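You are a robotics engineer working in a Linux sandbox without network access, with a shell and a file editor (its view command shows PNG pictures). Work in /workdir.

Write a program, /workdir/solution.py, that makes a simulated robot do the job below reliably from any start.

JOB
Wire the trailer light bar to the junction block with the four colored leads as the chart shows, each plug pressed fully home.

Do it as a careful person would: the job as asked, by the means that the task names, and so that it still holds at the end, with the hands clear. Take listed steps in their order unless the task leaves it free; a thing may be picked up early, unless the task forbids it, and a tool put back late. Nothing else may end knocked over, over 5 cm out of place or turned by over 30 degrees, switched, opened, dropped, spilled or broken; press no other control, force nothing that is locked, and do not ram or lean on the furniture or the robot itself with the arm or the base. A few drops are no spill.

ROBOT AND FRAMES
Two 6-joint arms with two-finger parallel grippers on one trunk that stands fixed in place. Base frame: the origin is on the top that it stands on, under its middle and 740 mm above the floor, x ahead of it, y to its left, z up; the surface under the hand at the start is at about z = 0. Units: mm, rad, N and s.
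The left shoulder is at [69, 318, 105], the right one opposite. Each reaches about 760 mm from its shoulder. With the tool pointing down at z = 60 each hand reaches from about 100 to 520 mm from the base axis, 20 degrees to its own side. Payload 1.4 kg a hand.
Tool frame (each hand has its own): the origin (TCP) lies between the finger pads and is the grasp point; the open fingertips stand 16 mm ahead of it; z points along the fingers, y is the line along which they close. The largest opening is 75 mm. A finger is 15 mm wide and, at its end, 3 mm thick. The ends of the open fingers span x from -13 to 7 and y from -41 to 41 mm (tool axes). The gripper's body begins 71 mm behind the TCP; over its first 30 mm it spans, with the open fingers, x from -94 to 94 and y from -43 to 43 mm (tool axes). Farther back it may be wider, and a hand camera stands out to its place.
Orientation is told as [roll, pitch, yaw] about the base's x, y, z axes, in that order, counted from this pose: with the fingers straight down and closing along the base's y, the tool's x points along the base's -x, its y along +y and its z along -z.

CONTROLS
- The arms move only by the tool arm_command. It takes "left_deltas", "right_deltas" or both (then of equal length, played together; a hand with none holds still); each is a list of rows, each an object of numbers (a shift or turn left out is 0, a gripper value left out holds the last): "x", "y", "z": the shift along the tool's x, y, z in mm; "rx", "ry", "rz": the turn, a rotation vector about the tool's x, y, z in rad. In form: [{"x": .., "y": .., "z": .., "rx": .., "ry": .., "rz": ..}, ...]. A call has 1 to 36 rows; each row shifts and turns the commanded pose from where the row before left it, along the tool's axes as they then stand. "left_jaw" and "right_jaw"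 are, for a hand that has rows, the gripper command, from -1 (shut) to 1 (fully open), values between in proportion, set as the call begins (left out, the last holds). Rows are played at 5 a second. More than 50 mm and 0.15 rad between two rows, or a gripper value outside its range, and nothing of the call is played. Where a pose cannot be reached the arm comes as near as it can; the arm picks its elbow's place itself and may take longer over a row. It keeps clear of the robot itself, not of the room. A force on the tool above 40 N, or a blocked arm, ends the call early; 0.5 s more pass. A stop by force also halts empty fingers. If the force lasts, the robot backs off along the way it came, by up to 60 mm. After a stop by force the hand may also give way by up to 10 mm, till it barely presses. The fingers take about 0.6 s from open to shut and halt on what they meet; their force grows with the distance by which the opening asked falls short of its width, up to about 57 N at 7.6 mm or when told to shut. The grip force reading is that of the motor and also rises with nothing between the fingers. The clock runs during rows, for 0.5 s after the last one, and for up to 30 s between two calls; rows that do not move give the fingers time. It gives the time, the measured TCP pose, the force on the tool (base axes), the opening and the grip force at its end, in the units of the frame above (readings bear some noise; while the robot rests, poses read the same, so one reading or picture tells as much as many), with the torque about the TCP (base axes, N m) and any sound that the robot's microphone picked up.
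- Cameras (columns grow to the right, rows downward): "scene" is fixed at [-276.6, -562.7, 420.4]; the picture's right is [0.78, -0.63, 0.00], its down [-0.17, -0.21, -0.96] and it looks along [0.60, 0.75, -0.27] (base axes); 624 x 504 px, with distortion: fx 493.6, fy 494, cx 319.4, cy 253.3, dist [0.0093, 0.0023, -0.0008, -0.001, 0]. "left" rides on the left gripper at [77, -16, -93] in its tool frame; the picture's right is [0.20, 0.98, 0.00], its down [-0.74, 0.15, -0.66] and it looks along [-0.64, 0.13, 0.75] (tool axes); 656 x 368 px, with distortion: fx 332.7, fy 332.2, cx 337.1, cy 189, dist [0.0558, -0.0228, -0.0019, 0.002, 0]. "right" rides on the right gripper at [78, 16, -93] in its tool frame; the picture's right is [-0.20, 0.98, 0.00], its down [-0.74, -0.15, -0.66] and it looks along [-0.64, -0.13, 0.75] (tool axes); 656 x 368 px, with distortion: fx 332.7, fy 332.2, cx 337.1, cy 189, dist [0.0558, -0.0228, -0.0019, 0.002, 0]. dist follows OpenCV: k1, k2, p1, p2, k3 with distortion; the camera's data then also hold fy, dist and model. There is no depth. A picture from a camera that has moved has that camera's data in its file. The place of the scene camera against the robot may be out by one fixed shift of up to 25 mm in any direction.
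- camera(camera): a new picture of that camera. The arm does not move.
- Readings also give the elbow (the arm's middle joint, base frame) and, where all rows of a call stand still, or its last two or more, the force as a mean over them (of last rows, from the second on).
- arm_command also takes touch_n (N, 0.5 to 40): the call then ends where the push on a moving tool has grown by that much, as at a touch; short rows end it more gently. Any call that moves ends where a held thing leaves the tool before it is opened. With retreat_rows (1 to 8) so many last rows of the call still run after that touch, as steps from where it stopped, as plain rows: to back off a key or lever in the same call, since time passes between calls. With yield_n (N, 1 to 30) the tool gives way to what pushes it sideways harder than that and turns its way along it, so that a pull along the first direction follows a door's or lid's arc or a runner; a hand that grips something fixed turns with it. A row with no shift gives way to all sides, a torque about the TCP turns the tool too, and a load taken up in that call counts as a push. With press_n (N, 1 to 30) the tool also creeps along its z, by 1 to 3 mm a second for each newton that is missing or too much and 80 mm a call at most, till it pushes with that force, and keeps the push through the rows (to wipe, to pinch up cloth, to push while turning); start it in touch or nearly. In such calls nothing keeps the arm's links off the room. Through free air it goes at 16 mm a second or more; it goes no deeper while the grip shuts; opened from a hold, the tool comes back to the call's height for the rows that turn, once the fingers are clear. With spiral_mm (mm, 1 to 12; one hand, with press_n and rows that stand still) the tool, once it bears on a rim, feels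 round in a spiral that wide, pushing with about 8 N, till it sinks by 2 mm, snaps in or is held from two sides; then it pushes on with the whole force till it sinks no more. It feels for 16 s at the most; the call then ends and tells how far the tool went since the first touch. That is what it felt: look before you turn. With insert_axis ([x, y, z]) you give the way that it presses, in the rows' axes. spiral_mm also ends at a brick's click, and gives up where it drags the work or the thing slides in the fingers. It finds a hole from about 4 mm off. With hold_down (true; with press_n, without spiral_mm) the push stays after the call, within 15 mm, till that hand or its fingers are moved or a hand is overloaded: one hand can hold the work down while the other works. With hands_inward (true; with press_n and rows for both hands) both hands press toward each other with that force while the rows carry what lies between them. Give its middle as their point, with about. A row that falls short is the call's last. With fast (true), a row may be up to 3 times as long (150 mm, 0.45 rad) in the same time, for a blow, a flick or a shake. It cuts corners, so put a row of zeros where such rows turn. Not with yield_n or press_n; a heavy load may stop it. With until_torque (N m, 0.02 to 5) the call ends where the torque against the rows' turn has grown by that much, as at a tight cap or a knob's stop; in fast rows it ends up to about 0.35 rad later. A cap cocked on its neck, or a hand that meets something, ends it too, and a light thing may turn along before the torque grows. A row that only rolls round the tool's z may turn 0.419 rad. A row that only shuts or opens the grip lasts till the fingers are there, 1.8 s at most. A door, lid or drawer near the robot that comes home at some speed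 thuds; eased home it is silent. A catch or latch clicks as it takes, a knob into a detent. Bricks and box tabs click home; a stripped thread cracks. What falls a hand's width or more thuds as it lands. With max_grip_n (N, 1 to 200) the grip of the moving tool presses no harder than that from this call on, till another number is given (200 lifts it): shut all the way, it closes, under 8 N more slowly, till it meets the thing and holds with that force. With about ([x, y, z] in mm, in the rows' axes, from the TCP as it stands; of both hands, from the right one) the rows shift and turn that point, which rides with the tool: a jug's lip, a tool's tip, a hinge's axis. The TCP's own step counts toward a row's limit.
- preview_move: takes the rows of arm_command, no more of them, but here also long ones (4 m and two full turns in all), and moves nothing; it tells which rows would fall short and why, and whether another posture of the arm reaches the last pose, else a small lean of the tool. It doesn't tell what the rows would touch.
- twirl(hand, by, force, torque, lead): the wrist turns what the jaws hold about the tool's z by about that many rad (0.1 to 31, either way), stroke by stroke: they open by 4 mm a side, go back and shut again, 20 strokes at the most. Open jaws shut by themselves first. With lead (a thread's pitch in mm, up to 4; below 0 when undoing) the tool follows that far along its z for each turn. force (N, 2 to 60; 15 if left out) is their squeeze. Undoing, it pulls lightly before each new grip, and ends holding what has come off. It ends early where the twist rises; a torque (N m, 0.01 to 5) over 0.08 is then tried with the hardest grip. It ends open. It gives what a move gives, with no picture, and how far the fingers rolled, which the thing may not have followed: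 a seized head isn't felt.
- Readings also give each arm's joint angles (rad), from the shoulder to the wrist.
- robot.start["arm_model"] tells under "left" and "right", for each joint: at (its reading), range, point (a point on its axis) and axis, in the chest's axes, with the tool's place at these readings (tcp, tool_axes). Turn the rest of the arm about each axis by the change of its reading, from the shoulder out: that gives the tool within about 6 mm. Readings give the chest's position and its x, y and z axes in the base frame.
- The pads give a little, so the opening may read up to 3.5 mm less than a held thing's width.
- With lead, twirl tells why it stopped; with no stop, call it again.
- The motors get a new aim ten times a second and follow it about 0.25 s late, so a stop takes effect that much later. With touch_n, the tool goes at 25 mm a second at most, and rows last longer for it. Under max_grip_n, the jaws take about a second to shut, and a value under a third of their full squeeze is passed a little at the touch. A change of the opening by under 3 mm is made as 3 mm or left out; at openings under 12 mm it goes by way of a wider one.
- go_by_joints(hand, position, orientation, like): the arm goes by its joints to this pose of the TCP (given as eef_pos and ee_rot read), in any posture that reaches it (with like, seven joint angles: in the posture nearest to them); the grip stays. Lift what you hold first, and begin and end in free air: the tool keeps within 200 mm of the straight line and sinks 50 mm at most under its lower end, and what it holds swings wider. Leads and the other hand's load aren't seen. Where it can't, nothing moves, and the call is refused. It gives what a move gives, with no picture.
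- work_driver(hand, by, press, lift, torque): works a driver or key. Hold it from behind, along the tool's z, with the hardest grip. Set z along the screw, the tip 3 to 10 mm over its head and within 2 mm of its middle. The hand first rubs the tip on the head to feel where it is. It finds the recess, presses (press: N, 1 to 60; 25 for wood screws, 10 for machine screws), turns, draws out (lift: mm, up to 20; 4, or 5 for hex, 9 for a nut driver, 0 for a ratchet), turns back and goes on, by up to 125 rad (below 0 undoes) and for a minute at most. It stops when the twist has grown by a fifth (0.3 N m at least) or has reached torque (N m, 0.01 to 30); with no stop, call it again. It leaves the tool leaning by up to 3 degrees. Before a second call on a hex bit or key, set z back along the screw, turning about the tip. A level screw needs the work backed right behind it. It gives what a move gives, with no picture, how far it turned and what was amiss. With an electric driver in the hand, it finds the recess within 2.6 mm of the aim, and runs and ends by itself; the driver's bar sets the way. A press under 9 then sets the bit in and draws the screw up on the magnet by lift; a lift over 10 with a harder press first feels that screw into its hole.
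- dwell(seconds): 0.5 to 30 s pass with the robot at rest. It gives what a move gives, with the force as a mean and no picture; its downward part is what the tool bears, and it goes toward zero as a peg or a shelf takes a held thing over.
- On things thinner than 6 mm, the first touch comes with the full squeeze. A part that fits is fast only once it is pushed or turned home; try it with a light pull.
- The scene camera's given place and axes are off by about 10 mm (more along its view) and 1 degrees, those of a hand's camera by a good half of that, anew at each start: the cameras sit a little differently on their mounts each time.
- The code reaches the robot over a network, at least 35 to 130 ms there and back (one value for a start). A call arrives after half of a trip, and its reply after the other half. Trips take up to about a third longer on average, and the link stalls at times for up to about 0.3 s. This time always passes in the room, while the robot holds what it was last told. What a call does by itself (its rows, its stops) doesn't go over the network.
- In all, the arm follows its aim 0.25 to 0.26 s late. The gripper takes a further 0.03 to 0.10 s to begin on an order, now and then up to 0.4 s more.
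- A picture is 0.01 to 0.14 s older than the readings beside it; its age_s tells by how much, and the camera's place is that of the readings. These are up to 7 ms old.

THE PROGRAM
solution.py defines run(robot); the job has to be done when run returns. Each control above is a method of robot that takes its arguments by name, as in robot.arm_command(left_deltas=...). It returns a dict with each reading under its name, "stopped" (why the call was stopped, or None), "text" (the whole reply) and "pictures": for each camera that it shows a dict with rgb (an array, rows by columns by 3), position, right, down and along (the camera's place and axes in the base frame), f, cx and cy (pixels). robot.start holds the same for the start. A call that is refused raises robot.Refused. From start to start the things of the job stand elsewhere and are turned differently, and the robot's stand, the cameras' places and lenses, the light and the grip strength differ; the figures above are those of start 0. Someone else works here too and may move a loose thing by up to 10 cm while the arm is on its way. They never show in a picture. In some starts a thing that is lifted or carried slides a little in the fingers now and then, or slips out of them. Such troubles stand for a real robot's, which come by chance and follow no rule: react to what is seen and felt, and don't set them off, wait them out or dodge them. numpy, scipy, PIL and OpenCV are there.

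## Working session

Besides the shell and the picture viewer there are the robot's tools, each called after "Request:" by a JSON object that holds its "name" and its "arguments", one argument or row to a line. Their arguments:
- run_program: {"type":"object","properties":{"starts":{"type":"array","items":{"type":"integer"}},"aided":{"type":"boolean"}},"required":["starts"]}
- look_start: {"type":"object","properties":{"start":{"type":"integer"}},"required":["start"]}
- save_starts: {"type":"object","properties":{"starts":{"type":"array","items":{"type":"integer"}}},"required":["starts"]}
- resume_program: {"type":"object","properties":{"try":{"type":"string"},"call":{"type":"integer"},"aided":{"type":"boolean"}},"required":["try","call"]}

Start 0 reads:
t: 0.0
left_eef_pos: [189.5, 628.6, 121.5]
left_ee_rot: [0.012, 0.004, 0.002]
left_ft_force: [-0.4, -0.6, -0.6]
left_moment: [-0.01, -0.03, 0.01]
left_opening: 75.0
left_gripper_force: 0.1
left_joint angles: [-1.08, 0.379, 0.0, 1.389, 1.365, 1.58, -1.079]
left_elbow: [115.1, 404.0, 350.0]
right_eef_pos: [398.8, -295.7, 124.1]
right_ee_rot: [0.007, 0.01, -0.002]
right_ft_force: [1.3, 0.3, -1.0]
right_moment: [-0.03, 0.0, 0.01]
right_opening: 75.0
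right_gripper_force: 0.0
right_joint angles: [0.009, 0.445, 0.0, 1.283, 1.422, 1.564, 0.009]
right_elbow: [194.1, -298.9, 342.8]
chest position: [0.0, -0.1, 105.2]
chest axes: [[1.0, 0.0, 0.0], [0.0, 1.0, 0.0], [0.0, 0.0, 1.0]]
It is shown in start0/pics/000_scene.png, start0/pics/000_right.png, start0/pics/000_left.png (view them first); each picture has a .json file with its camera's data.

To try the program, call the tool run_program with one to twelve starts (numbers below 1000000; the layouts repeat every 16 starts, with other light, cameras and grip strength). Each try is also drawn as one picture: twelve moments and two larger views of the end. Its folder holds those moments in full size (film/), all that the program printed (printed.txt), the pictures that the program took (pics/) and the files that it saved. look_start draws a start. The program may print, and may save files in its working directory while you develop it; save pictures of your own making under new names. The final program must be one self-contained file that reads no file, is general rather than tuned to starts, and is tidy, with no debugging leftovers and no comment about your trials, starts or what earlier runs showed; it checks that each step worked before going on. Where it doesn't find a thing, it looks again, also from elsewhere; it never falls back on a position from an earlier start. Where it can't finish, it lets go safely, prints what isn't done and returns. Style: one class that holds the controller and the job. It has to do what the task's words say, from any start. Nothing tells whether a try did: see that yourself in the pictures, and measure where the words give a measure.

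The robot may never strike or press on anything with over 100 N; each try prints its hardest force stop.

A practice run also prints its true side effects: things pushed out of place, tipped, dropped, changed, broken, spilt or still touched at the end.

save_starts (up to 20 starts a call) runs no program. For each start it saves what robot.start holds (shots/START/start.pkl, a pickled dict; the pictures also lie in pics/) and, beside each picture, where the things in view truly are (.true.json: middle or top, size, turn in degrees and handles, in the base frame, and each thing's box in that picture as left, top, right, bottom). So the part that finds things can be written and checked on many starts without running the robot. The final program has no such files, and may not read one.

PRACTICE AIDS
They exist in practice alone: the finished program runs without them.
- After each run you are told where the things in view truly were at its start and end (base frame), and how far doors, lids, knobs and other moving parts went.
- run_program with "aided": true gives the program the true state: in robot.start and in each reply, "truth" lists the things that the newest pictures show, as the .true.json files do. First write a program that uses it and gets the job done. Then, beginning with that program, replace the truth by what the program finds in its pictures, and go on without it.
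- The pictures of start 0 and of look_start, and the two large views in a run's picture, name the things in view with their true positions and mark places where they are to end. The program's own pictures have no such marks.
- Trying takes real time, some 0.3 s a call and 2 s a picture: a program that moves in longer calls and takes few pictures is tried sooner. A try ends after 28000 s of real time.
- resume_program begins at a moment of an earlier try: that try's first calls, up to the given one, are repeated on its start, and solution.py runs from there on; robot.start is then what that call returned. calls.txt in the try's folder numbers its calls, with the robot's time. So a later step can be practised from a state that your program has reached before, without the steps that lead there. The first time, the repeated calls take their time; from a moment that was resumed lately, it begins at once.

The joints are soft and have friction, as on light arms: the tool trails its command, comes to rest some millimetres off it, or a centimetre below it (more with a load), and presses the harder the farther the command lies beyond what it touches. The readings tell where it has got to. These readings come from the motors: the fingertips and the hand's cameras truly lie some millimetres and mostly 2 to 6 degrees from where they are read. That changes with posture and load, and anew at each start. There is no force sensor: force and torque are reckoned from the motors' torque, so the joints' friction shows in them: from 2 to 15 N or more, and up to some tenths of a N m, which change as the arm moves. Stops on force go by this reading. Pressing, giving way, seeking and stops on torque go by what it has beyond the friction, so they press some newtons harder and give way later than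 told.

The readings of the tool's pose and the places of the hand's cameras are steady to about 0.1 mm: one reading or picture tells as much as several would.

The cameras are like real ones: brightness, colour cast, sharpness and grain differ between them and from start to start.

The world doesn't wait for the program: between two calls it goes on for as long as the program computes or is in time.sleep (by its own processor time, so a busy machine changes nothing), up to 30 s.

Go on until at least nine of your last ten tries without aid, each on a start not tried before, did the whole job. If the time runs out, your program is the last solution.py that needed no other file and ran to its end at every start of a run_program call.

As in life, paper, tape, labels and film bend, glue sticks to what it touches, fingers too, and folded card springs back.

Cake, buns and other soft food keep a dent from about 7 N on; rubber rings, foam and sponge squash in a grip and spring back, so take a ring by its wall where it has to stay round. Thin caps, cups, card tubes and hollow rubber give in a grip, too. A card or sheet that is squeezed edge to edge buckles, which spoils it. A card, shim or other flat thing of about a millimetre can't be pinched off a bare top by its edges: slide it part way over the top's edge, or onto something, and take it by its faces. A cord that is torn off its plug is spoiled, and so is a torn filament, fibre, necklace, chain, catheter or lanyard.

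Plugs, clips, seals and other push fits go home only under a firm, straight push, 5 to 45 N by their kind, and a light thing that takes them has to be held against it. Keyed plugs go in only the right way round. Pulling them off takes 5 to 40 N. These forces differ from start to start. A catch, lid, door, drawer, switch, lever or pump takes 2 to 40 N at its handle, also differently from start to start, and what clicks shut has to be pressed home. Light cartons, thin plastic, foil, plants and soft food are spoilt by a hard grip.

```bash
cd /workdir; ls -laR . | head -50; cat start0/pics/*.json; nproc; free -g; python3 -V; pip list 2>/dev/null
```

```text
.:
total 16
drwxr-xr-x  4 agent agent 4096 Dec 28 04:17 .
drwxr-xr-x 22 root  root  4096 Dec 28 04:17 ..
drwxr-xr-x  2 agent agent 4096 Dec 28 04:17 pics
drwxr-xr-x  3 agent agent 4096 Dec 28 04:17 start0

./pics:
total 8
drwxr-xr-x 2 agent agent 4096 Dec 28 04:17 .
drwxr-xr-x 4 agent agent 4096 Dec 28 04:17 ..

./start0:
total 12
drwxr-xr-x 3 agent agent 4096 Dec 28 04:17 .
drwxr-xr-x 4 agent agent 4096 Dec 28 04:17 ..
drwxr-xr-x 2 agent agent 4096 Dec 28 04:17 pics

./start0/pics:
total 1144
drwxr-xr-x 2 agent agent   4096 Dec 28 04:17 .
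drwxr-xr-x 3 agent agent   4096 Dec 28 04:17 ..
-rw-r--r-- 1 agent agent    273 Jan  1  1970 000_left.json
-rw-r--r-- 1 agent agent 318164 Jan  1  1970 000_left.png
-rw-r--r-- 1 agent agent    274 Jan  1  1970 000_right.json
-rw-r--r-- 1 agent agent 317939 Jan  1  1970 000_right.png
-rw-r--r-- 1 agent agent    274 Jan  1  1970 000_scene.json
-rw-r--r-- 1 agent agent 509744 Jan  1  1970 000_scene.png
{"position": [112.9, 610.3, 215.5], "right": [-0.2054, 0.9786, 0.0142], "down": [0.7406, 0.1459, 0.6559], "along": [0.6397, 0.1452, -0.7548], "f": 332.7, "cx": 337.1, "cy": 189.0, "fy": 332.2, "dist": [0.0558, -0.0228, -0.0019, 0.002, 0], "model": "radial", "age_s": 0.025}{"position": [321.9, -279.8, 218.9], "right": [0.2041, 0.9789, 0.0059], "down": [0.7451, -0.1593, 0.6476], "along": [0.6349, -0.1278, -0.762], "f": 332.7, "cx": 337.1, "cy": 189.0, "fy": 332.2, "dist": [0.0558, -0.0228, -0.0019, 0.002, 0], "model": "radial", "age_s": 0.023}{"position": [-276.6, -562.7, 420.4], "right": [0.7805, -0.6251, 0.0], "down": [-0.1708, -0.2132, -0.962], "along": [0.6013, 0.7508, -0.2732], "f": 493.6, "cx": 319.4, "cy": 253.3, "fy": 494.0, "dist": [0.0093, 0.0023, -0.0008, -0.001, 0], "model": "radial", "age_s": 0.029}2
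               total        used        free      shared  buff/cache   available
Mem:               3           0           3           0           0           3
Swap:              0           0           0
Python 3.13.15
```

View /workdir/start0/pics/000_scene.png

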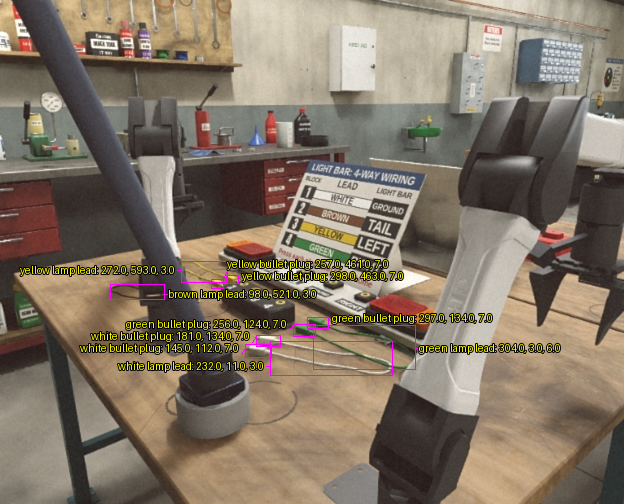

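View /workdir/start0/pics/000_right.png

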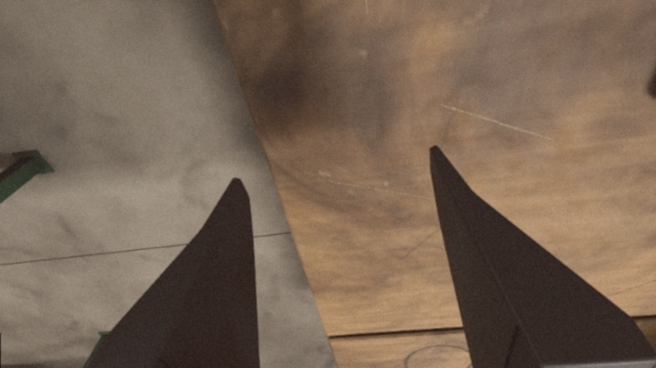

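View /workdir/start0/pics/000_left.png

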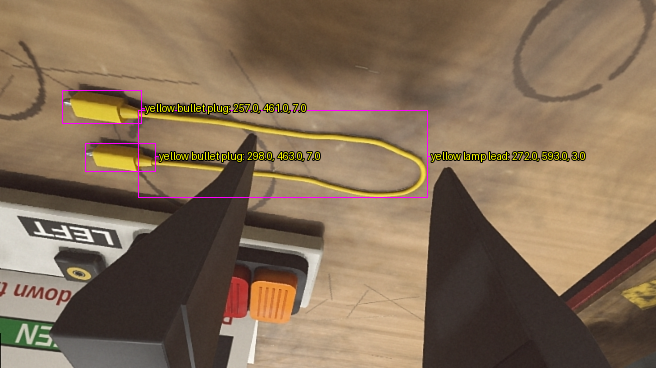

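Request:
{"name": "save_starts", "arguments": {
  "starts": [0,1,2,3,4,5,6,7,8,9,10,11,12,13,14,15]
}}

```text
shots/0: start.pkl, pics/000_scene.true.json, pics/000_right.true.json, pics/000_left.true.json
shots/1: start.pkl, pics/000_scene.true.json, pics/000_right.true.json, pics/000_left.true.json
shots/2: start.pkl, pics/000_scene.true.json, pics/000_right.true.json, pics/000_left.true.json
shots/3: start.pkl, pics/000_scene.true.json, pics/000_right.true.json, pics/000_left.true.json
shots/4: start.pkl, pics/000_scene.true.json, pics/000_right.true.json, pics/000_left.true.json
shots/5: start.pkl, pics/000_scene.true.json, pics/000_right.true.json, pics/000_left.true.json
shots/6: start.pkl, pics/000_scene.true.json, pics/000_right.true.json, pics/000_left.true.json
shots/7: start.pkl, pics/000_scene.true.json, pics/000_right.true.json, pics/000_left.true.json
shots/8: start.pkl, pics/000_scene.true.json, pics/000_right.true.json, pics/000_left.true.json
shots/9: start.pkl, pics/000_scene.true.json, pics/000_right.true.json, pics/000_left.true.json
shots/10: start.pkl, pics/000_scene.true.json, pics/000_right.true.json, pics/000_left.true.json
shots/11: start.pkl, pics/000_scene.true.json, pics/000_right.true.json, pics/000_left.true.json
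shots/12: start.pkl, pics/000_scene.true.json, pics/000_right.true.json, pics/000_left.true.json
shots/13: start.pkl, pics/000_scene.true.json, pics/000_right.true.json, pics/000_left.true.json
shots/14: start.pkl, pics/000_scene.true.json, pics/000_right.true.json, pics/000_left.true.json
shots/15: start.pkl, pics/000_scene.true.json, pics/000_right.true.json, pics/000_left.true.json
```

Request:
{"name": "look_start", "arguments": {
  "start": 1
}}

```text
t: 0.0
left_eef_pos: [159.3, 537.2, 129.3]
left_ee_rot: [-0.009, 0.014, 0.004]
left_ft_force: [0.5, 0.6, 0.3]
left_moment: [0.02, 0.02, -0.02]
left_opening: 74.9
left_gripper_force: 0.0
left_joint angles: [-1.023, 0.031, 0.0, 1.778, 1.346, 1.578, -1.019]
left_elbow: [74.8, 324.0, 369.0]
right_eef_pos: [397.5, -295.5, 124.2]
right_ee_rot: [0.006, 0.014, -0.003]
right_ft_force: [-0.3, 0.2, -0.3]
right_moment: [-0.03, 0.0, 0.02]
right_opening: 74.9
right_gripper_force: 0.1
right_joint angles: [0.009, 0.443, 0.0, 1.286, 1.424, 1.566, 0.012]
right_elbow: [193.0, -299.0, 343.2]
chest position: [-0.1, -0.1, 105.2]
chest axes: [[1.0, 0.0, 0.0], [0.0, 1.0, 0.0], [0.0, 0.0, 1.0]]
pictures: runs/002_start1/pics/000_scene.png, runs/002_start1/pics/000_right.png, runs/002_start1/pics/000_left.png
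```

```bash
cd /workdir; ls -R shots/0 runs; for f in shots/0/pics/*.true.json; do echo $f; cat $f; echo; done; python3 -c "
import pickle,numpy as np
d=pickle.load(open('shots/0/start.pkl','rb'))
for k,v in d.items():
    if k=='pictures':
        for c,p in v.items(): print(c,{a:(b.shape if hasattr(b,'shape') and b.size>10 else b) for a,b in p.items()})
    else: print(k,repr(v))
import cv2,scipy,PIL; print(cv2.__version__,scipy.__version__,np.__version__,PIL.__version__)
"; python3 -c "import matplotlib" ; python3 -c "import torch"; python3 -c "import sklearn"; fc-list | head; which gcc g++ cc
```

```text
runs:
002_start1

runs/002_start1:
pics

runs/002_start1/pics:
000_left.json
000_left.png
000_right.json
000_right.png
000_scene.json
000_scene.png

shots/0:
pics
start.pkl

shots/0/pics:
000_left.json
000_left.png
000_left.true.json
000_right.json
000_right.png
000_right.true.json
000_scene.json
000_scene.png
000_scene.true.json
shots/0/pics/000_left.true.json
{"time_s": 0.0, "things": [{"name": "white lamp lead", "centre": [232.0, 11.0, 3.0], "corners": [[293.0, -61.0, 2.0], [193.0, 115.0, 7.0], [157.0, 93.0, 7.0], [264.0, -76.0, 2.0]], "top_z": 7.0}, {"name": "white bullet plug", "centre": [145.0, 112.0, 7.0], "size": [14.0, 14.0, 48.0], "yaw": -167.0, "tilt": 90, "foot_top_z": [0.0, 14.0]}, {"name": "white bullet plug", "centre": [181.0, 134.0, 7.0], "size": [14.0, 14.0, 48.0], "yaw": 55.0, "tilt": 90, "foot_top_z": [0.0, 14.0]}, {"name": "brown lamp lead", "centre": [98.0, 521.0, 3.0], "corners": [[155.0, 425.0, 7.0], [80.0, 615.0, 2.0], [51.0, 604.0, 2.0], [115.0, 411.0, 7.0]], "top_z": 7.0}, {"name": "yellow lamp lead", "centre": [272.0, 593.0, 3.0], "corners": [[298.0, 485.0, 7.0], [283.0, 688.0, 2.0], [257.0, 688.0, 2.0], [256.0, 483.0, 7.0]], "top_z": 7.0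, "box": [138, 110, 427, 197]}, {"name": "yellow bullet plug", "centre": [257.0, 461.0, 7.0], "size": [14.0, 14.0, 48.0], "yaw": 129.0, "tilt": 90, "foot_top_z": [0.0, 14.0], "box": [62, 90, 141, 123]}, {"name": "yellow bullet plug", "centre": [298.0, 463.0, 7.0], "size": [14.0, 14.0, 48.0], "yaw": 156.0, "tilt": 90, "foot_top_z": [0.0, 14.0], "box": [85, 143, 155, 171]}, {"name": "green lamp lead", "centre": [304.0, 3.0, 6.0], "corners": [[339.0, -78.0, 2.0], [302.0, 113.0, 7.0], [262.0, 103.0, 7.0], [292.0, -84.0, 5.0]], "top_z": 11.0}, {"name": "green bullet plug", "centre": [256.0, 124.0, 7.0], "size": [14.0, 14.0, 48.0], "yaw": -158.0, "tilt": 90, "foot_top_z": [0.0, 14.0]}, {"name": "green bullet plug", "centre": [297.0, 134.0, 7.0], "size": [14.0, 14.0, 48.0], "yaw": 143.0, "tilt": 90, "foot_top_z": [0.0, 14.0]}]}
shots/0/pics/000_right.true.json
{"time_s": 0.0, "things": [{"name": "white lamp lead", "centre": [232.0, 11.0, 3.0], "corners": [[293.0, -61.0, 2.0], [193.0, 115.0, 7.0], [157.0, 93.0, 7.0], [264.0, -76.0, 2.0]], "top_z": 7.0}, {"name": "white bullet plug", "centre": [145.0, 112.0, 7.0], "size": [14.0, 14.0, 48.0], "yaw": -167.0, "tilt": 90, "foot_top_z": [0.0, 14.0]}, {"name": "white bullet plug", "centre": [181.0, 134.0, 7.0], "size": [14.0, 14.0, 48.0], "yaw": 55.0, "tilt": 90, "foot_top_z": [0.0, 14.0]}, {"name": "brown lamp lead", "centre": [98.0, 521.0, 3.0], "corners": [[155.0, 425.0, 7.0], [80.0, 615.0, 2.0], [51.0, 604.0, 2.0], [115.0, 411.0, 7.0]], "top_z": 7.0}, {"name": "yellow lamp lead", "centre": [272.0, 593.0, 3.0], "corners": [[298.0, 485.0, 7.0], [283.0, 688.0, 2.0], [257.0, 688.0, 2.0], [256.0, 483.0, 7.0]], "top_z": 7.0}, {"name": "yellow bullet plug", "centre": [257.0, 461.0, 7.0], "size": [14.0, 14.0, 48.0], "yaw": 129.0, "tilt": 90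, "foot_top_z": [0.0, 14.0]}, {"name": "yellow bullet plug", "centre": [298.0, 463.0, 7.0], "size": [14.0, 14.0, 48.0], "yaw": 156.0, "tilt": 90, "foot_top_z": [0.0, 14.0]}, {"name": "green lamp lead", "centre": [304.0, 3.0, 6.0], "corners": [[339.0, -78.0, 2.0], [302.0, 113.0, 7.0], [262.0, 103.0, 7.0], [292.0, -84.0, 5.0]], "top_z": 11.0}, {"name": "green bullet plug", "centre": [256.0, 124.0, 7.0], "size": [14.0, 14.0, 48.0], "yaw": -158.0, "tilt": 90, "foot_top_z": [0.0, 14.0]}, {"name": "green bullet plug", "centre": [297.0, 134.0, 7.0], "size": [14.0, 14.0, 48.0], "yaw": 143.0, "tilt": 90, "foot_top_z": [0.0, 14.0]}]}
shots/0/pics/000_scene.true.json
{"time_s": 0.0, "things": [{"name": "white lamp lead", "centre": [232.0, 11.0, 3.0], "corners": [[293.0, -61.0, 2.0], [193.0, 115.0, 7.0], [157.0, 93.0, 7.0], [264.0, -76.0, 2.0]], "top_z": 7.0, "box": [270, 341, 392, 375]}, {"name": "white bullet plug", "centre": [145.0, 112.0, 7.0], "size": [14.0, 14.0, 48.0], "yaw": -167.0, "tilt": 90, "foot_top_z": [0.0, 14.0], "box": [245, 344, 271, 357]}, {"name": "white bullet plug", "centre": [181.0, 134.0, 7.0], "size": [14.0, 14.0, 48.0], "yaw": 55.0, "tilt": 90, "foot_top_z": [0.0, 14.0], "box": [256, 335, 280, 346]}, {"name": "brown lamp lead", "centre": [98.0, 521.0, 3.0], "corners": [[155.0, 425.0, 7.0], [80.0, 615.0, 2.0], [51.0, 604.0, 2.0], [115.0, 411.0, 7.0]], "top_z": 7.0, "box": [110, 284, 164, 299]}, {"name": "yellow lamp lead", "centre": [272.0, 593.0, 3.0], "corners": [[298.0, 485.0, 7.0], [283.0, 688.0, 2.0], [257.0, 688.0, 2.0], [256.0, 483.0, 7.0]], "top_z": 7.0, "box": [181, 261, 227, 282]}, {"name": "yellow bullet plug", "centre": [257.0, 461.0, 7.0], "size": [14.0, 14.0, 48.0], "yaw": 129.0, "tilt": 90, "foot_top_z": [0.0, 14.0], "box": [211, 279, 223, 288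]}, {"name": "yellow bullet plug", "centre": [298.0, 463.0, 7.0], "size": [14.0, 14.0, 48.0], "yaw": 156.0, "tilt": 90, "foot_top_z": [0.0, 14.0], "box": [226, 275, 238, 283]}, {"name": "green lamp lead", "centre": [304.0, 3.0, 6.0], "corners": [[339.0, -78.0, 2.0], [302.0, 113.0, 7.0], [262.0, 103.0, 7.0], [292.0, -84.0, 5.0]], "top_z": 11.0, "box": [313, 325, 415, 369]}, {"name": "green bullet plug", "centre": [256.0, 124.0, 7.0], "size": [14.0, 14.0, 48.0], "yaw": -158.0, "tilt": 90, "foot_top_z": [0.0, 14.0], "box": [293, 324, 315, 336]}, {"name": "green bullet plug", "centre": [297.0, 134.0, 7.0], "size": [14.0, 14.0, 48.0], "yaw": 143.0, "tilt": 90, "foot_top_z": [0.0, 14.0], "box": [307, 317, 328, 328]}]}
stopped None
text 't: 0.0\nleft_eef_pos: [189.5, 628.6, 121.5]\nleft_ee_rot: [0.012, 0.004, 0.002]\nleft_ft_force: [-0.4, -0.6, -0.6]\nleft_moment: [-0.01, -0.03, 0.01]\nleft_opening: 75.0\nleft_gripper_force: 0.1\nleft_joint angles: [-1.08, 0.379, 0.0, 1.389, 1.365, 1.58, -1.079]\nleft_elbow: [115.1, 404.0, 350.0]\nright_eef_pos: [398.8, -295.7, 124.1]\nright_ee_rot: [0.007, 0.01, -0.002]\nright_ft_force: [1.3, 0.3, -1.0]\nright_moment: [-0.03, 0.0, 0.01]\nright_opening: 75.0\nright_gripper_force: 0.0\nright_joint angles: [0.009, 0.445, 0.0, 1.283, 1.422, 1.564, 0.009]\nright_elbow: [194.1, -298.9, 342.8]\nchest position: [0.0, -0.1, 105.2]\nchest axes: [[1.0, 0.0, 0.0], [0.0, 1.0, 0.0], [0.0, 0.0, 1.0]]'
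t 0.0
left_eef_pos [189.5, 628.6, 121.5]
left_ee_rot [0.012, 0.004, 0.002]
left_ft_force [-0.4, -0.6, -0.6]
left_moment [-0.01, -0.03, 0.01]
left_opening 75.0
left_gripper_force 0.1
left_joint angles [-1.08, 0.379, 0.0, 1.389, 1.365, 1.58, -1.079]
left_elbow [115.1, 404.0, 350.0]
right_eef_pos [398.8, -295.7, 124.1]
right_ee_rot [0.007, 0.01, -0.002]
right_ft_force [1.3, 0.3, -1.0]
right_moment [-0.03, 0.0, 0.01]
right_opening 75.0
right_gripper_force 0.0
right_joint angles [0.009, 0.445, 0.0, 1.283, 1.422, 1.564, 0.009]
right_elbow [194.1, -298.9, 342.8]
chest position [0.0, -0.1, 105.2]
chest axes [[1.0, 0.0, 0.0], [0.0, 1.0, 0.0], [0.0, 0.0, 1.0]]
scene {'position': array([-276.6, -562.7,  420.4]), 'right': array([ 0.7805, -0.6251,  0.    ]), 'down': array([-0.1708, -0.2132, -0.962 ]), 'along': array([ 0.6013,  0.7508, -0.2732]), 'f': 493.6, 'cx': 319.4, 'cy': 253.3, 'fy': 494.0, 'dist': array([ 0.0093,  0.0023, -0.0008, -0.001 ,  0.    ]), 'model': 'radial', 'age_s': 0.029, 'rgb': (504, 624, 3)}
right {'position': array([ 321.9, -279.8,  218.9]), 'right': array([0.2041, 0.9789, 0.0059]), 'down': array([ 0.7451, -0.1593,  0.6476]), 'along': array([ 0.6349, -0.1278, -0.762 ]), 'f': 332.7, 'cx': 337.1, 'cy': 189.0, 'fy': 332.2, 'dist': array([ 0.0558, -0.0228, -0.0019,  0.002 ,  0.    ]), 'model': 'radial', 'age_s': 0.023, 'rgb': (368, 656, 3)}
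left {'position': array([112.9, 610.3, 215.5]), 'right': array([-0.2054,  0.9786,  0.0142]), 'down': array([0.7406, 0.1459, 0.6559]), 'along': array([ 0.6397,  0.1452, -0.7548]), 'f': 332.7, 'cx': 337.1, 'cy': 189.0, 'fy': 332.2, 'dist': array([ 0.0558, -0.0228, -0.0019,  0.002 ,  0.    ]), 'model': 'radial', 'age_s': 0.025, 'rgb': (368, 656, 3)}
arm_model {'left': {'at': [-1.08088, 0.37786, 0.0, 1.38893, 1.3652, 1.57987, -1.07861], 'range': [[-2.58309, 3.01942], [-1.53589, 2.05949], [0.0, 0.0], [0.03491, 3.05433], [-1.53589, 1.53589], [0.03491, 3.10669], [-2.05949, 2.05949]], 'point': [[60.0, 300.0, -40.9], [69.4, 317.6, 0.0], [69.4, 317.6, 0.0], [115.3, 403.6, 245.4], [233.9, 625.9, 256.6], [252.8, 661.4, 182.9], [234.0, 627.0, 147.3]], 'axis': [[0.0, 0.0, -1.0], [-0.8824, 0.4706, 0.0], [0.0, 0.0, 0.0], [-0.8824, 0.4706, 0.0], [-0.8824, 0.4706, 0.0], [0.4706, 0.8823, 0.0096], [0.0035, -0.0127, 0.9999]], 'slides': [False, False, False, False, False, False, False], 'tcp': [189.6, 628.6, 16.4], 'tool_axes': [[-1.0, -0.0024, 0.0034], [-0.0023, 0.9999, 0.0127], [-0.0035, 0.0127, -0.9999]]}, 'right': {'at': [0.00838, 0.44488, 0.0, 1.28334, 1.42297, 1.56347, 0.00942], 'range': [[-2.58309, 3.01942], [-1.53589, 2.05949], [0.0, 0.0], [0.03491, 3.05433], [-1.53589, 1.53589], [0.03491, 3.10669], [-2.05949, 2.05949]], 'point': [[60.0, -300.0, -40.9], [80.0, -299.8, 0.0], [80.0, -299.8, 0.0], [193.6, -298.9, 238.3], [445.0, -296.7, 259.2], [483.8, -296.4, 184.8], [443.9, -296.5, 149.9]], 'axis': [[0.0, 0.0, 1.0], [-0.0084, 1.0, 0.0], [0.0, 0.0, 0.0], [-0.0084, 1.0, 0.0], [-0.0084, 1.0, 0.0], [-0.9999, -0.0084, 0.0096], [-0.0097, 0.0073, -0.9999]], 'slides': [False, False, False, False, False, False, False], 'tcp': [398.6, -295.5, 19.3], 'tool_axes': [[-1.0, 0.001, 0.0097], [0.0011,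 1.0, 0.0072], [-0.0097, 0.0073, -0.9999]]}}
4.12.0 1.16.1 2.3.5 12.3.0Traceback (most recent call last):
  File "<string>", line 1, in <module>
    import matplotlib
ModuleNotFoundError: No module named 'matplotlib'
Traceback (most recent call last):
  File "<string>", line 1, in <module>
    import torch
ModuleNotFoundError: No module named 'torch'
Traceback (most recent call last):
  File "<string>", line 1, in <module>
    import sklearn
ModuleNotFoundError: No module named 'sklearn'
bash: fc-list: command not found
which: no gcc in (/usr/local/sbin:/usr/local/bin:/usr/sbin:/usr/bin:/sbin:/bin)
which: no g++ in (/usr/local/sbin:/usr/local/bin:/usr/sbin:/usr/bin:/sbin:/bin)
which: no cc in (/usr/local/sbin:/usr/local/bin:/usr/sbin:/usr/bin:/sbin:/bin)
```

```bash
cd /workdir; mkdir -p tmp; python3 -c "
import cv2,numpy as np
for g in range(4):
    ims=[cv2.imread(f'shots/{i}/pics/000_scene.png') for i in range(g*4,g*4+4)]
    print([i.shape for i in ims])
    H=max(i.shape[0] for i in ims);W=max(i.shape[1] for i in ims)
    ims=[cv2.copyMakeBorder(i,0,H-i.shape[0],0,W-i.shape[1],0) for i in ims]
    cv2.imwrite(f'tmp/sc{g}.png',np.vstack([np.hstack(ims[:2]),np.hstack(ims[2:])]))
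"
```

```text
[(504, 624, 3), (504, 624, 3), (504, 624, 3), (504, 624, 3)]
[(504, 624, 3), (504, 624, 3), (504, 624, 3), (504, 624, 3)]
[(504, 624, 3), (504, 624, 3), (504, 624, 3), (504, 624, 3)]
[(504, 624, 3), (504, 624, 3), (504, 624, 3), (504, 624, 3)]
```

View /workdir/tmp/sc0.png

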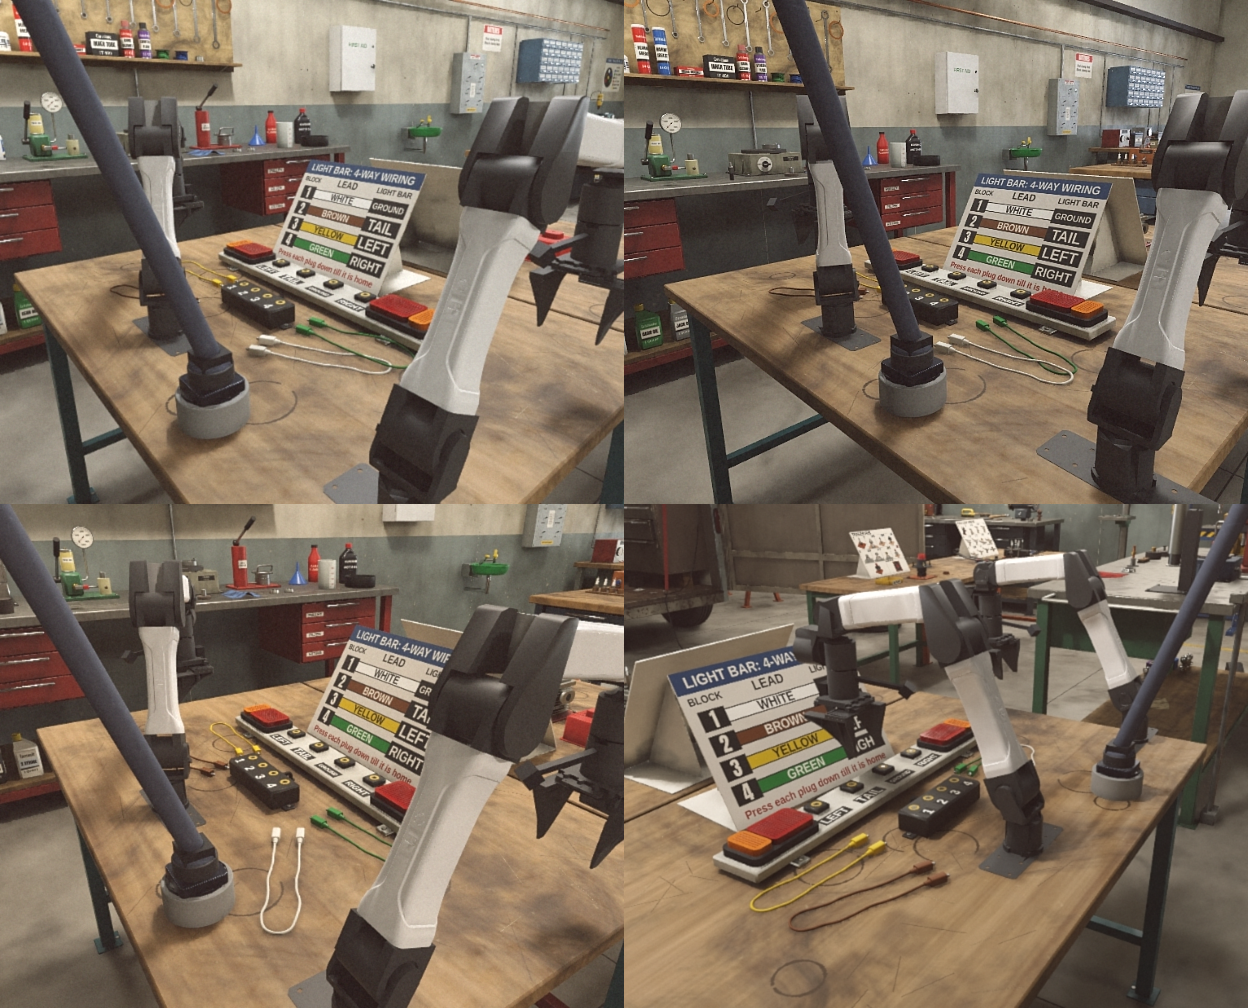

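View /workdir/tmp/sc1.png

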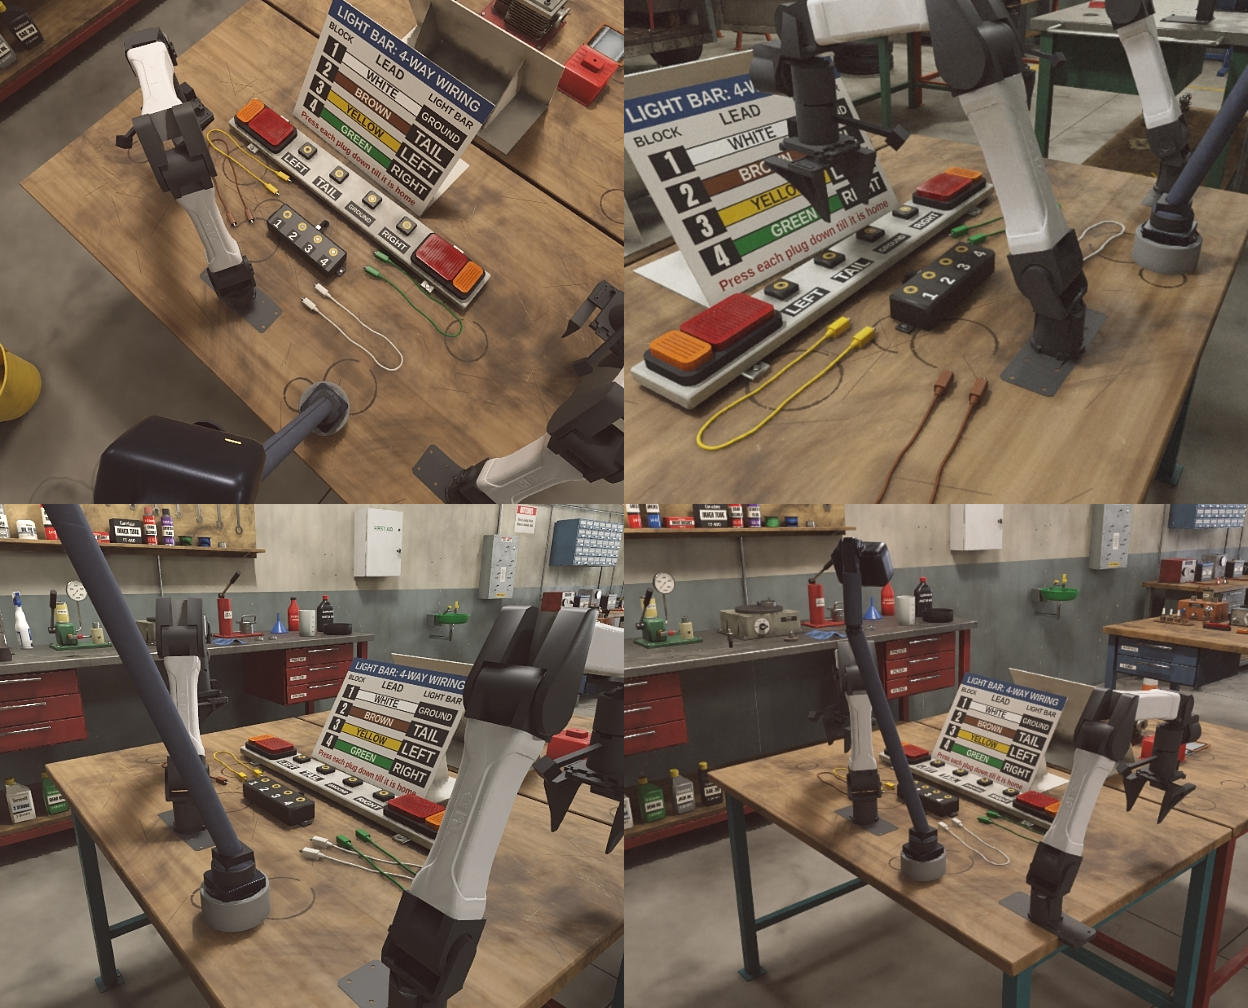

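View /workdir/tmp/sc2.png

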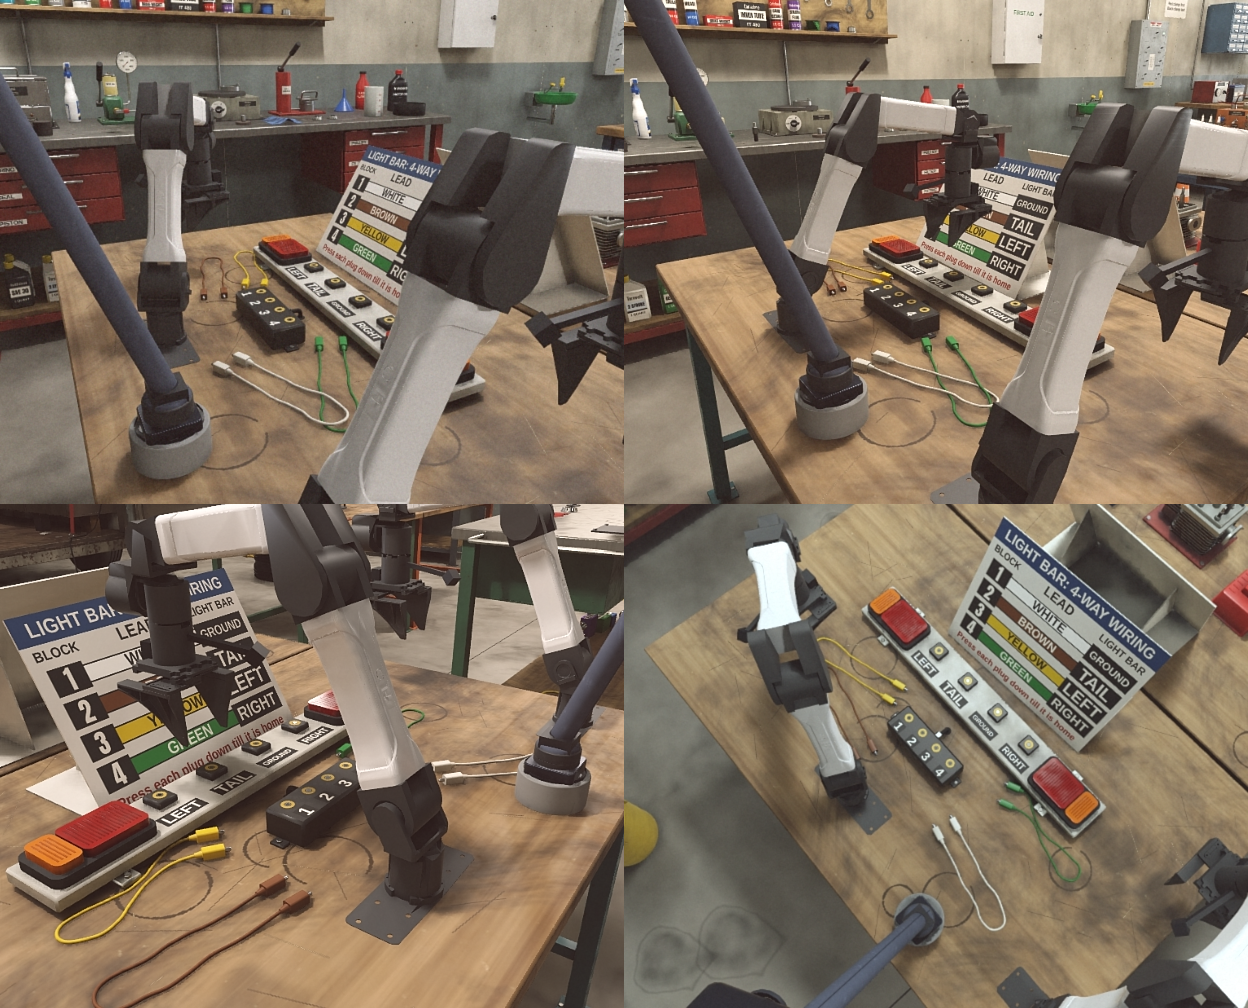

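View /workdir/tmp/sc3.png

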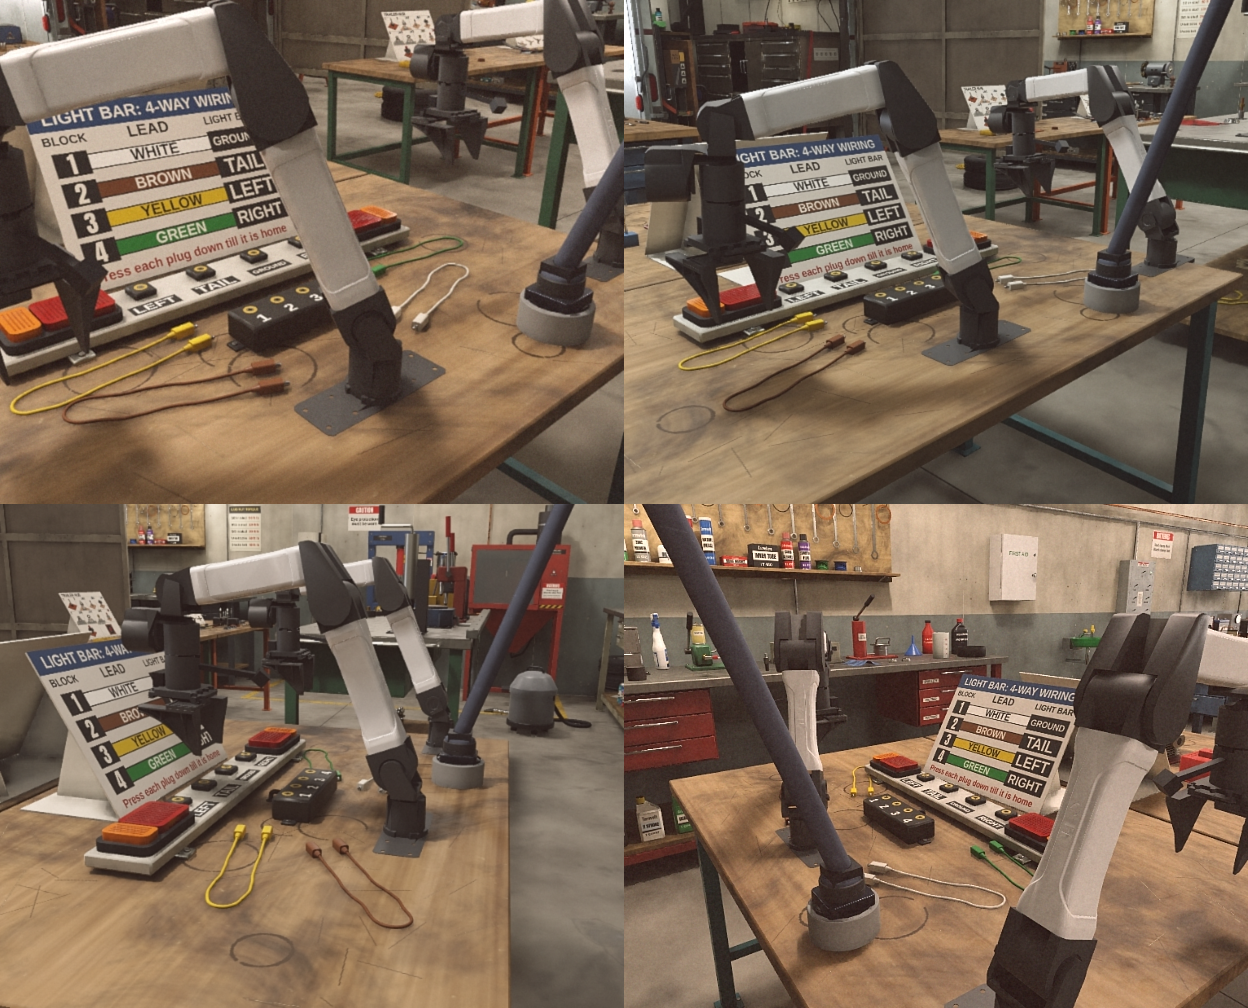

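```bash
cd /workdir; python3 -c "
import json,pickle,numpy as np
for i in range(16):
    d=pickle.load(open(f'shots/{i}/start.pkl','rb'))
    print('---',i,d['left_eef_pos'],d['left_ee_rot'],d['right_eef_pos'],d['pictures']['scene']['position'],d['pictures']['scene']['f'],d['pictures']['left']['f'],d['pictures']['left']['rgb'].shape)
    t=json.load(open(f'shots/{i}/pics/000_scene.true.json'))['things']
    print('; '.join(x['name'].replace(' bullet plug','')+str([int(v) for v in x['centre']]) for x in t if 'lamp lead' not in x['name']))
"
python3 -c "
import cv2,numpy as np
ims=[cv2.imread(f'shots/{i}/pics/000_left.png') for i in range(16)]
for g in range(2):
    s=ims[g*8:g*8+8]
    cv2.imwrite(f'tmp/l{g}.png',np.vstack([np.hstack(s[k*2:k*2+2]) for k in range(4)]))
"
```

```text
--- 0 [189.5, 628.6, 121.5] [0.012, 0.004, 0.002] [398.8, -295.7, 124.1] [-276.6 -562.7  420.4] 493.6 332.7 (368, 656, 3)
white[145, 112, 7]; white[181, 134, 7]; yellow[257, 461, 7]; yellow[298, 463, 7]; green[256, 124, 7]; green[297, 134, 7]
--- 1 [159.3, 537.2, 129.3] [-0.009, 0.014, 0.004] [397.5, -295.5, 124.2] [-395.9 -518.9  396.5] 489.4 332.7 (368, 656, 3)
white[145, 84, 7]; white[187, 91, 7]; brown[186, 438, 7]; brown[221, 461, 7]; yellow[264, 429, 7]; yellow[306, 429, 7]; green[270, 103, 7]; green[311, 92, 7]
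--- 2 [189.8, 628.7, 118.7] [0.012, 0.004, 0.003] [397.1, -295.7, 124.4] [-185.6 -586.2  504.7] 521.0 332.7 (368, 656, 3)
white[174, 88, 7]; white[209, 65, 7]; brown[172, 390, 7]; brown[211, 406, 7]; yellow[275, 446, 7]; yellow[316, 438, 7]; green[261, 85, 7]; green[302, 93, 7]
--- 3 [396.1, 295.6, 121.0] [-0.007, 0.009, -0.002] [398.6, -295.9, 124.5] [-354.1 1232.6  590.3] 678.8 332.7 (368, 656, 3)
brown[125, 471, 7]; brown[163, 453, 7]; yellow[263, 445, 7]; yellow[305, 439, 7]; green[286, 78, 7]; green[314, 82, 7]; light bar chart[583, 305, 133]
--- 4 [189.3, 628.8, 119.8] [0.014, 0.005, 0.005] [396.8, -295.8, 124.5] [ -38.7  -42.  1036.8] 481.0 332.7 (368, 656, 3)
white[141, 168, 7]; white[183, 169, 7]; brown[173, 441, 7]; brown[207, 416, 7]; yellow[292, 423, 7]; yellow[335, 427, 7]; green[290, 113, 7]; green[332, 119, 7]
--- 5 [396.1, 296.1, 120.7] [-0.005, 0.009, 0.002] [397.3, -295.5, 124.2] [-161.4  949.4  480.6] 623.5 332.7 (368, 656, 3)
brown[99, 439, 7]; brown[141, 447, 7]; yellow[276, 423, 7]; yellow[318, 422, 7]; green[284, 104, 7]; green[324, 91, 7]; light bar chart[583, 257, 133]
--- 6 [190.7, 627.7, 119.1] [0.011, -0.002, 0.002] [396.2, -295.5, 124.5] [-263.9 -571.9  449.2] 503.1 332.7 (368, 656, 3)
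white[180, 57, 7]; white[218, 80, 7]; brown[214, 474, 7]; yellow[267, 465, 7]; yellow[309, 460, 7]; green[252, 56, 7]; green[296, 51, 7]
--- 7 [159.8, 538.9, 122.5] [-0.004, 0.009, 0.005] [397.4, -295.5, 124.1] [ -851.2 -1026.9   736.8] 678.8 332.7 (368, 656, 3)
white[173, 126, 7]; white[214, 119, 7]; brown[152, 425, 7]; yellow[196, 424, 7]; yellow[238, 426, 7]; green[277, 82, 7]; green[318, 92, 7]
--- 8 [189.9, 628.5, 118.9] [0.012, 0.002, 0.005] [396.9, -296.1, 124.8] [ -98.3 -619.8  498.7] 550.8 332.7 (368, 656, 3)
white[115, 152, 7]; white[155, 165, 7]; brown[171, 448, 7]; brown[211, 436, 7]; yellow[268, 461, 7]; yellow[305, 440, 7]; green[292, 152, 7]; green[329, 134, 7]
--- 9 [397.6, 295.3, 126.0] [-0.008, 0.005, 0.0] [392.5, -296.0, 126.3] [-242.  -596.4  469.8] 528.6 332.7 (368, 656, 3)
white[95, 92, 7]; white[134, 95, 7]; brown[186, 417, 7]; brown[214, 420, 7]; yellow[290, 391, 7]; yellow[327, 416, 7]; green[218, 86, 7]; green[259, 64, 7]; light bar chart[586, 347, 133]
--- 10 [396.8, 295.5, 120.7] [-0.007, 0.007, 0.0] [396.2, -295.9, 124.0] [-212.6  851.2  476.9] 664.2 332.7 (368, 656, 3)
white[136, 40, 7]; white[169, 13, 7]; brown[151, 410, 7]; brown[192, 402, 7]; yellow[297, 393, 7]; yellow[331, 369, 7]; green[326, 54, 7]; light bar chart[554, 221, 133]
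--- 11 [189.7, 628.3, 119.2] [0.009, 0.004, 0.005] [398.2, -297.2, 124.4] [  46.    -2.1 1064.7] 497.5 332.7 (368, 656, 3)
white[142, 107, 7]; white[183, 98, 7]; brown[117, 362, 7]; brown[158, 352, 7]; yellow[258, 414, 7]; yellow[298, 426, 7]; green[295, 58, 7]; green[333, 75, 7]
--- 12 [190.4, 628.3, 119.0] [0.01, -0.002, 0.003] [396.9, -295.8, 124.1] [-392.8  781.3  457.8] 650.0 332.7 (368, 656, 3)
white[125, 141, 7]; white[165, 155, 7]; brown[136, 397, 7]; brown[174, 380, 7]; yellow[275, 410, 7]; yellow[317, 411, 7]; green[285, 64, 7]
--- 13 [189.7, 628.2, 118.5] [0.011, 0.004, 0.004] [398.1, -295.7, 124.0] [-615.7 1080.6  436.6] 678.8 332.7 (368, 656, 3)
white[182, 56, 7]; white[221, 40, 7]; brown[169, 465, 7]; brown[210, 474, 7]; yellow[290, 458, 7]; yellow[332, 451, 7]
--- 14 [394.0, 295.7, 121.6] [-0.007, 0.018, 0.003] [397.2, -295.5, 124.4] [ -76.5 1323.2  402.5] 678.8 332.7 (368, 656, 3)
white[128, 105, 7]; white[170, 100, 7]; brown[140, 406, 7]; brown[174, 430, 7]; yellow[259, 389, 7]; yellow[301, 397, 7]; green[230, 56, 7]; light bar chart[592, 188, 133]
--- 15 [190.2, 628.2, 118.9] [0.011, 0.0, 0.005] [396.9, -295.6, 124.5] [-216.3 -585.6  426.8] 506.0 332.7 (368, 656, 3)
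white[86, 99, 7]; white[121, 122, 7]; brown[65, 424, 7]; yellow[252, 495, 7]; yellow[289, 476, 7]; green[296, 64, 7]; green[337, 59, 7]
```

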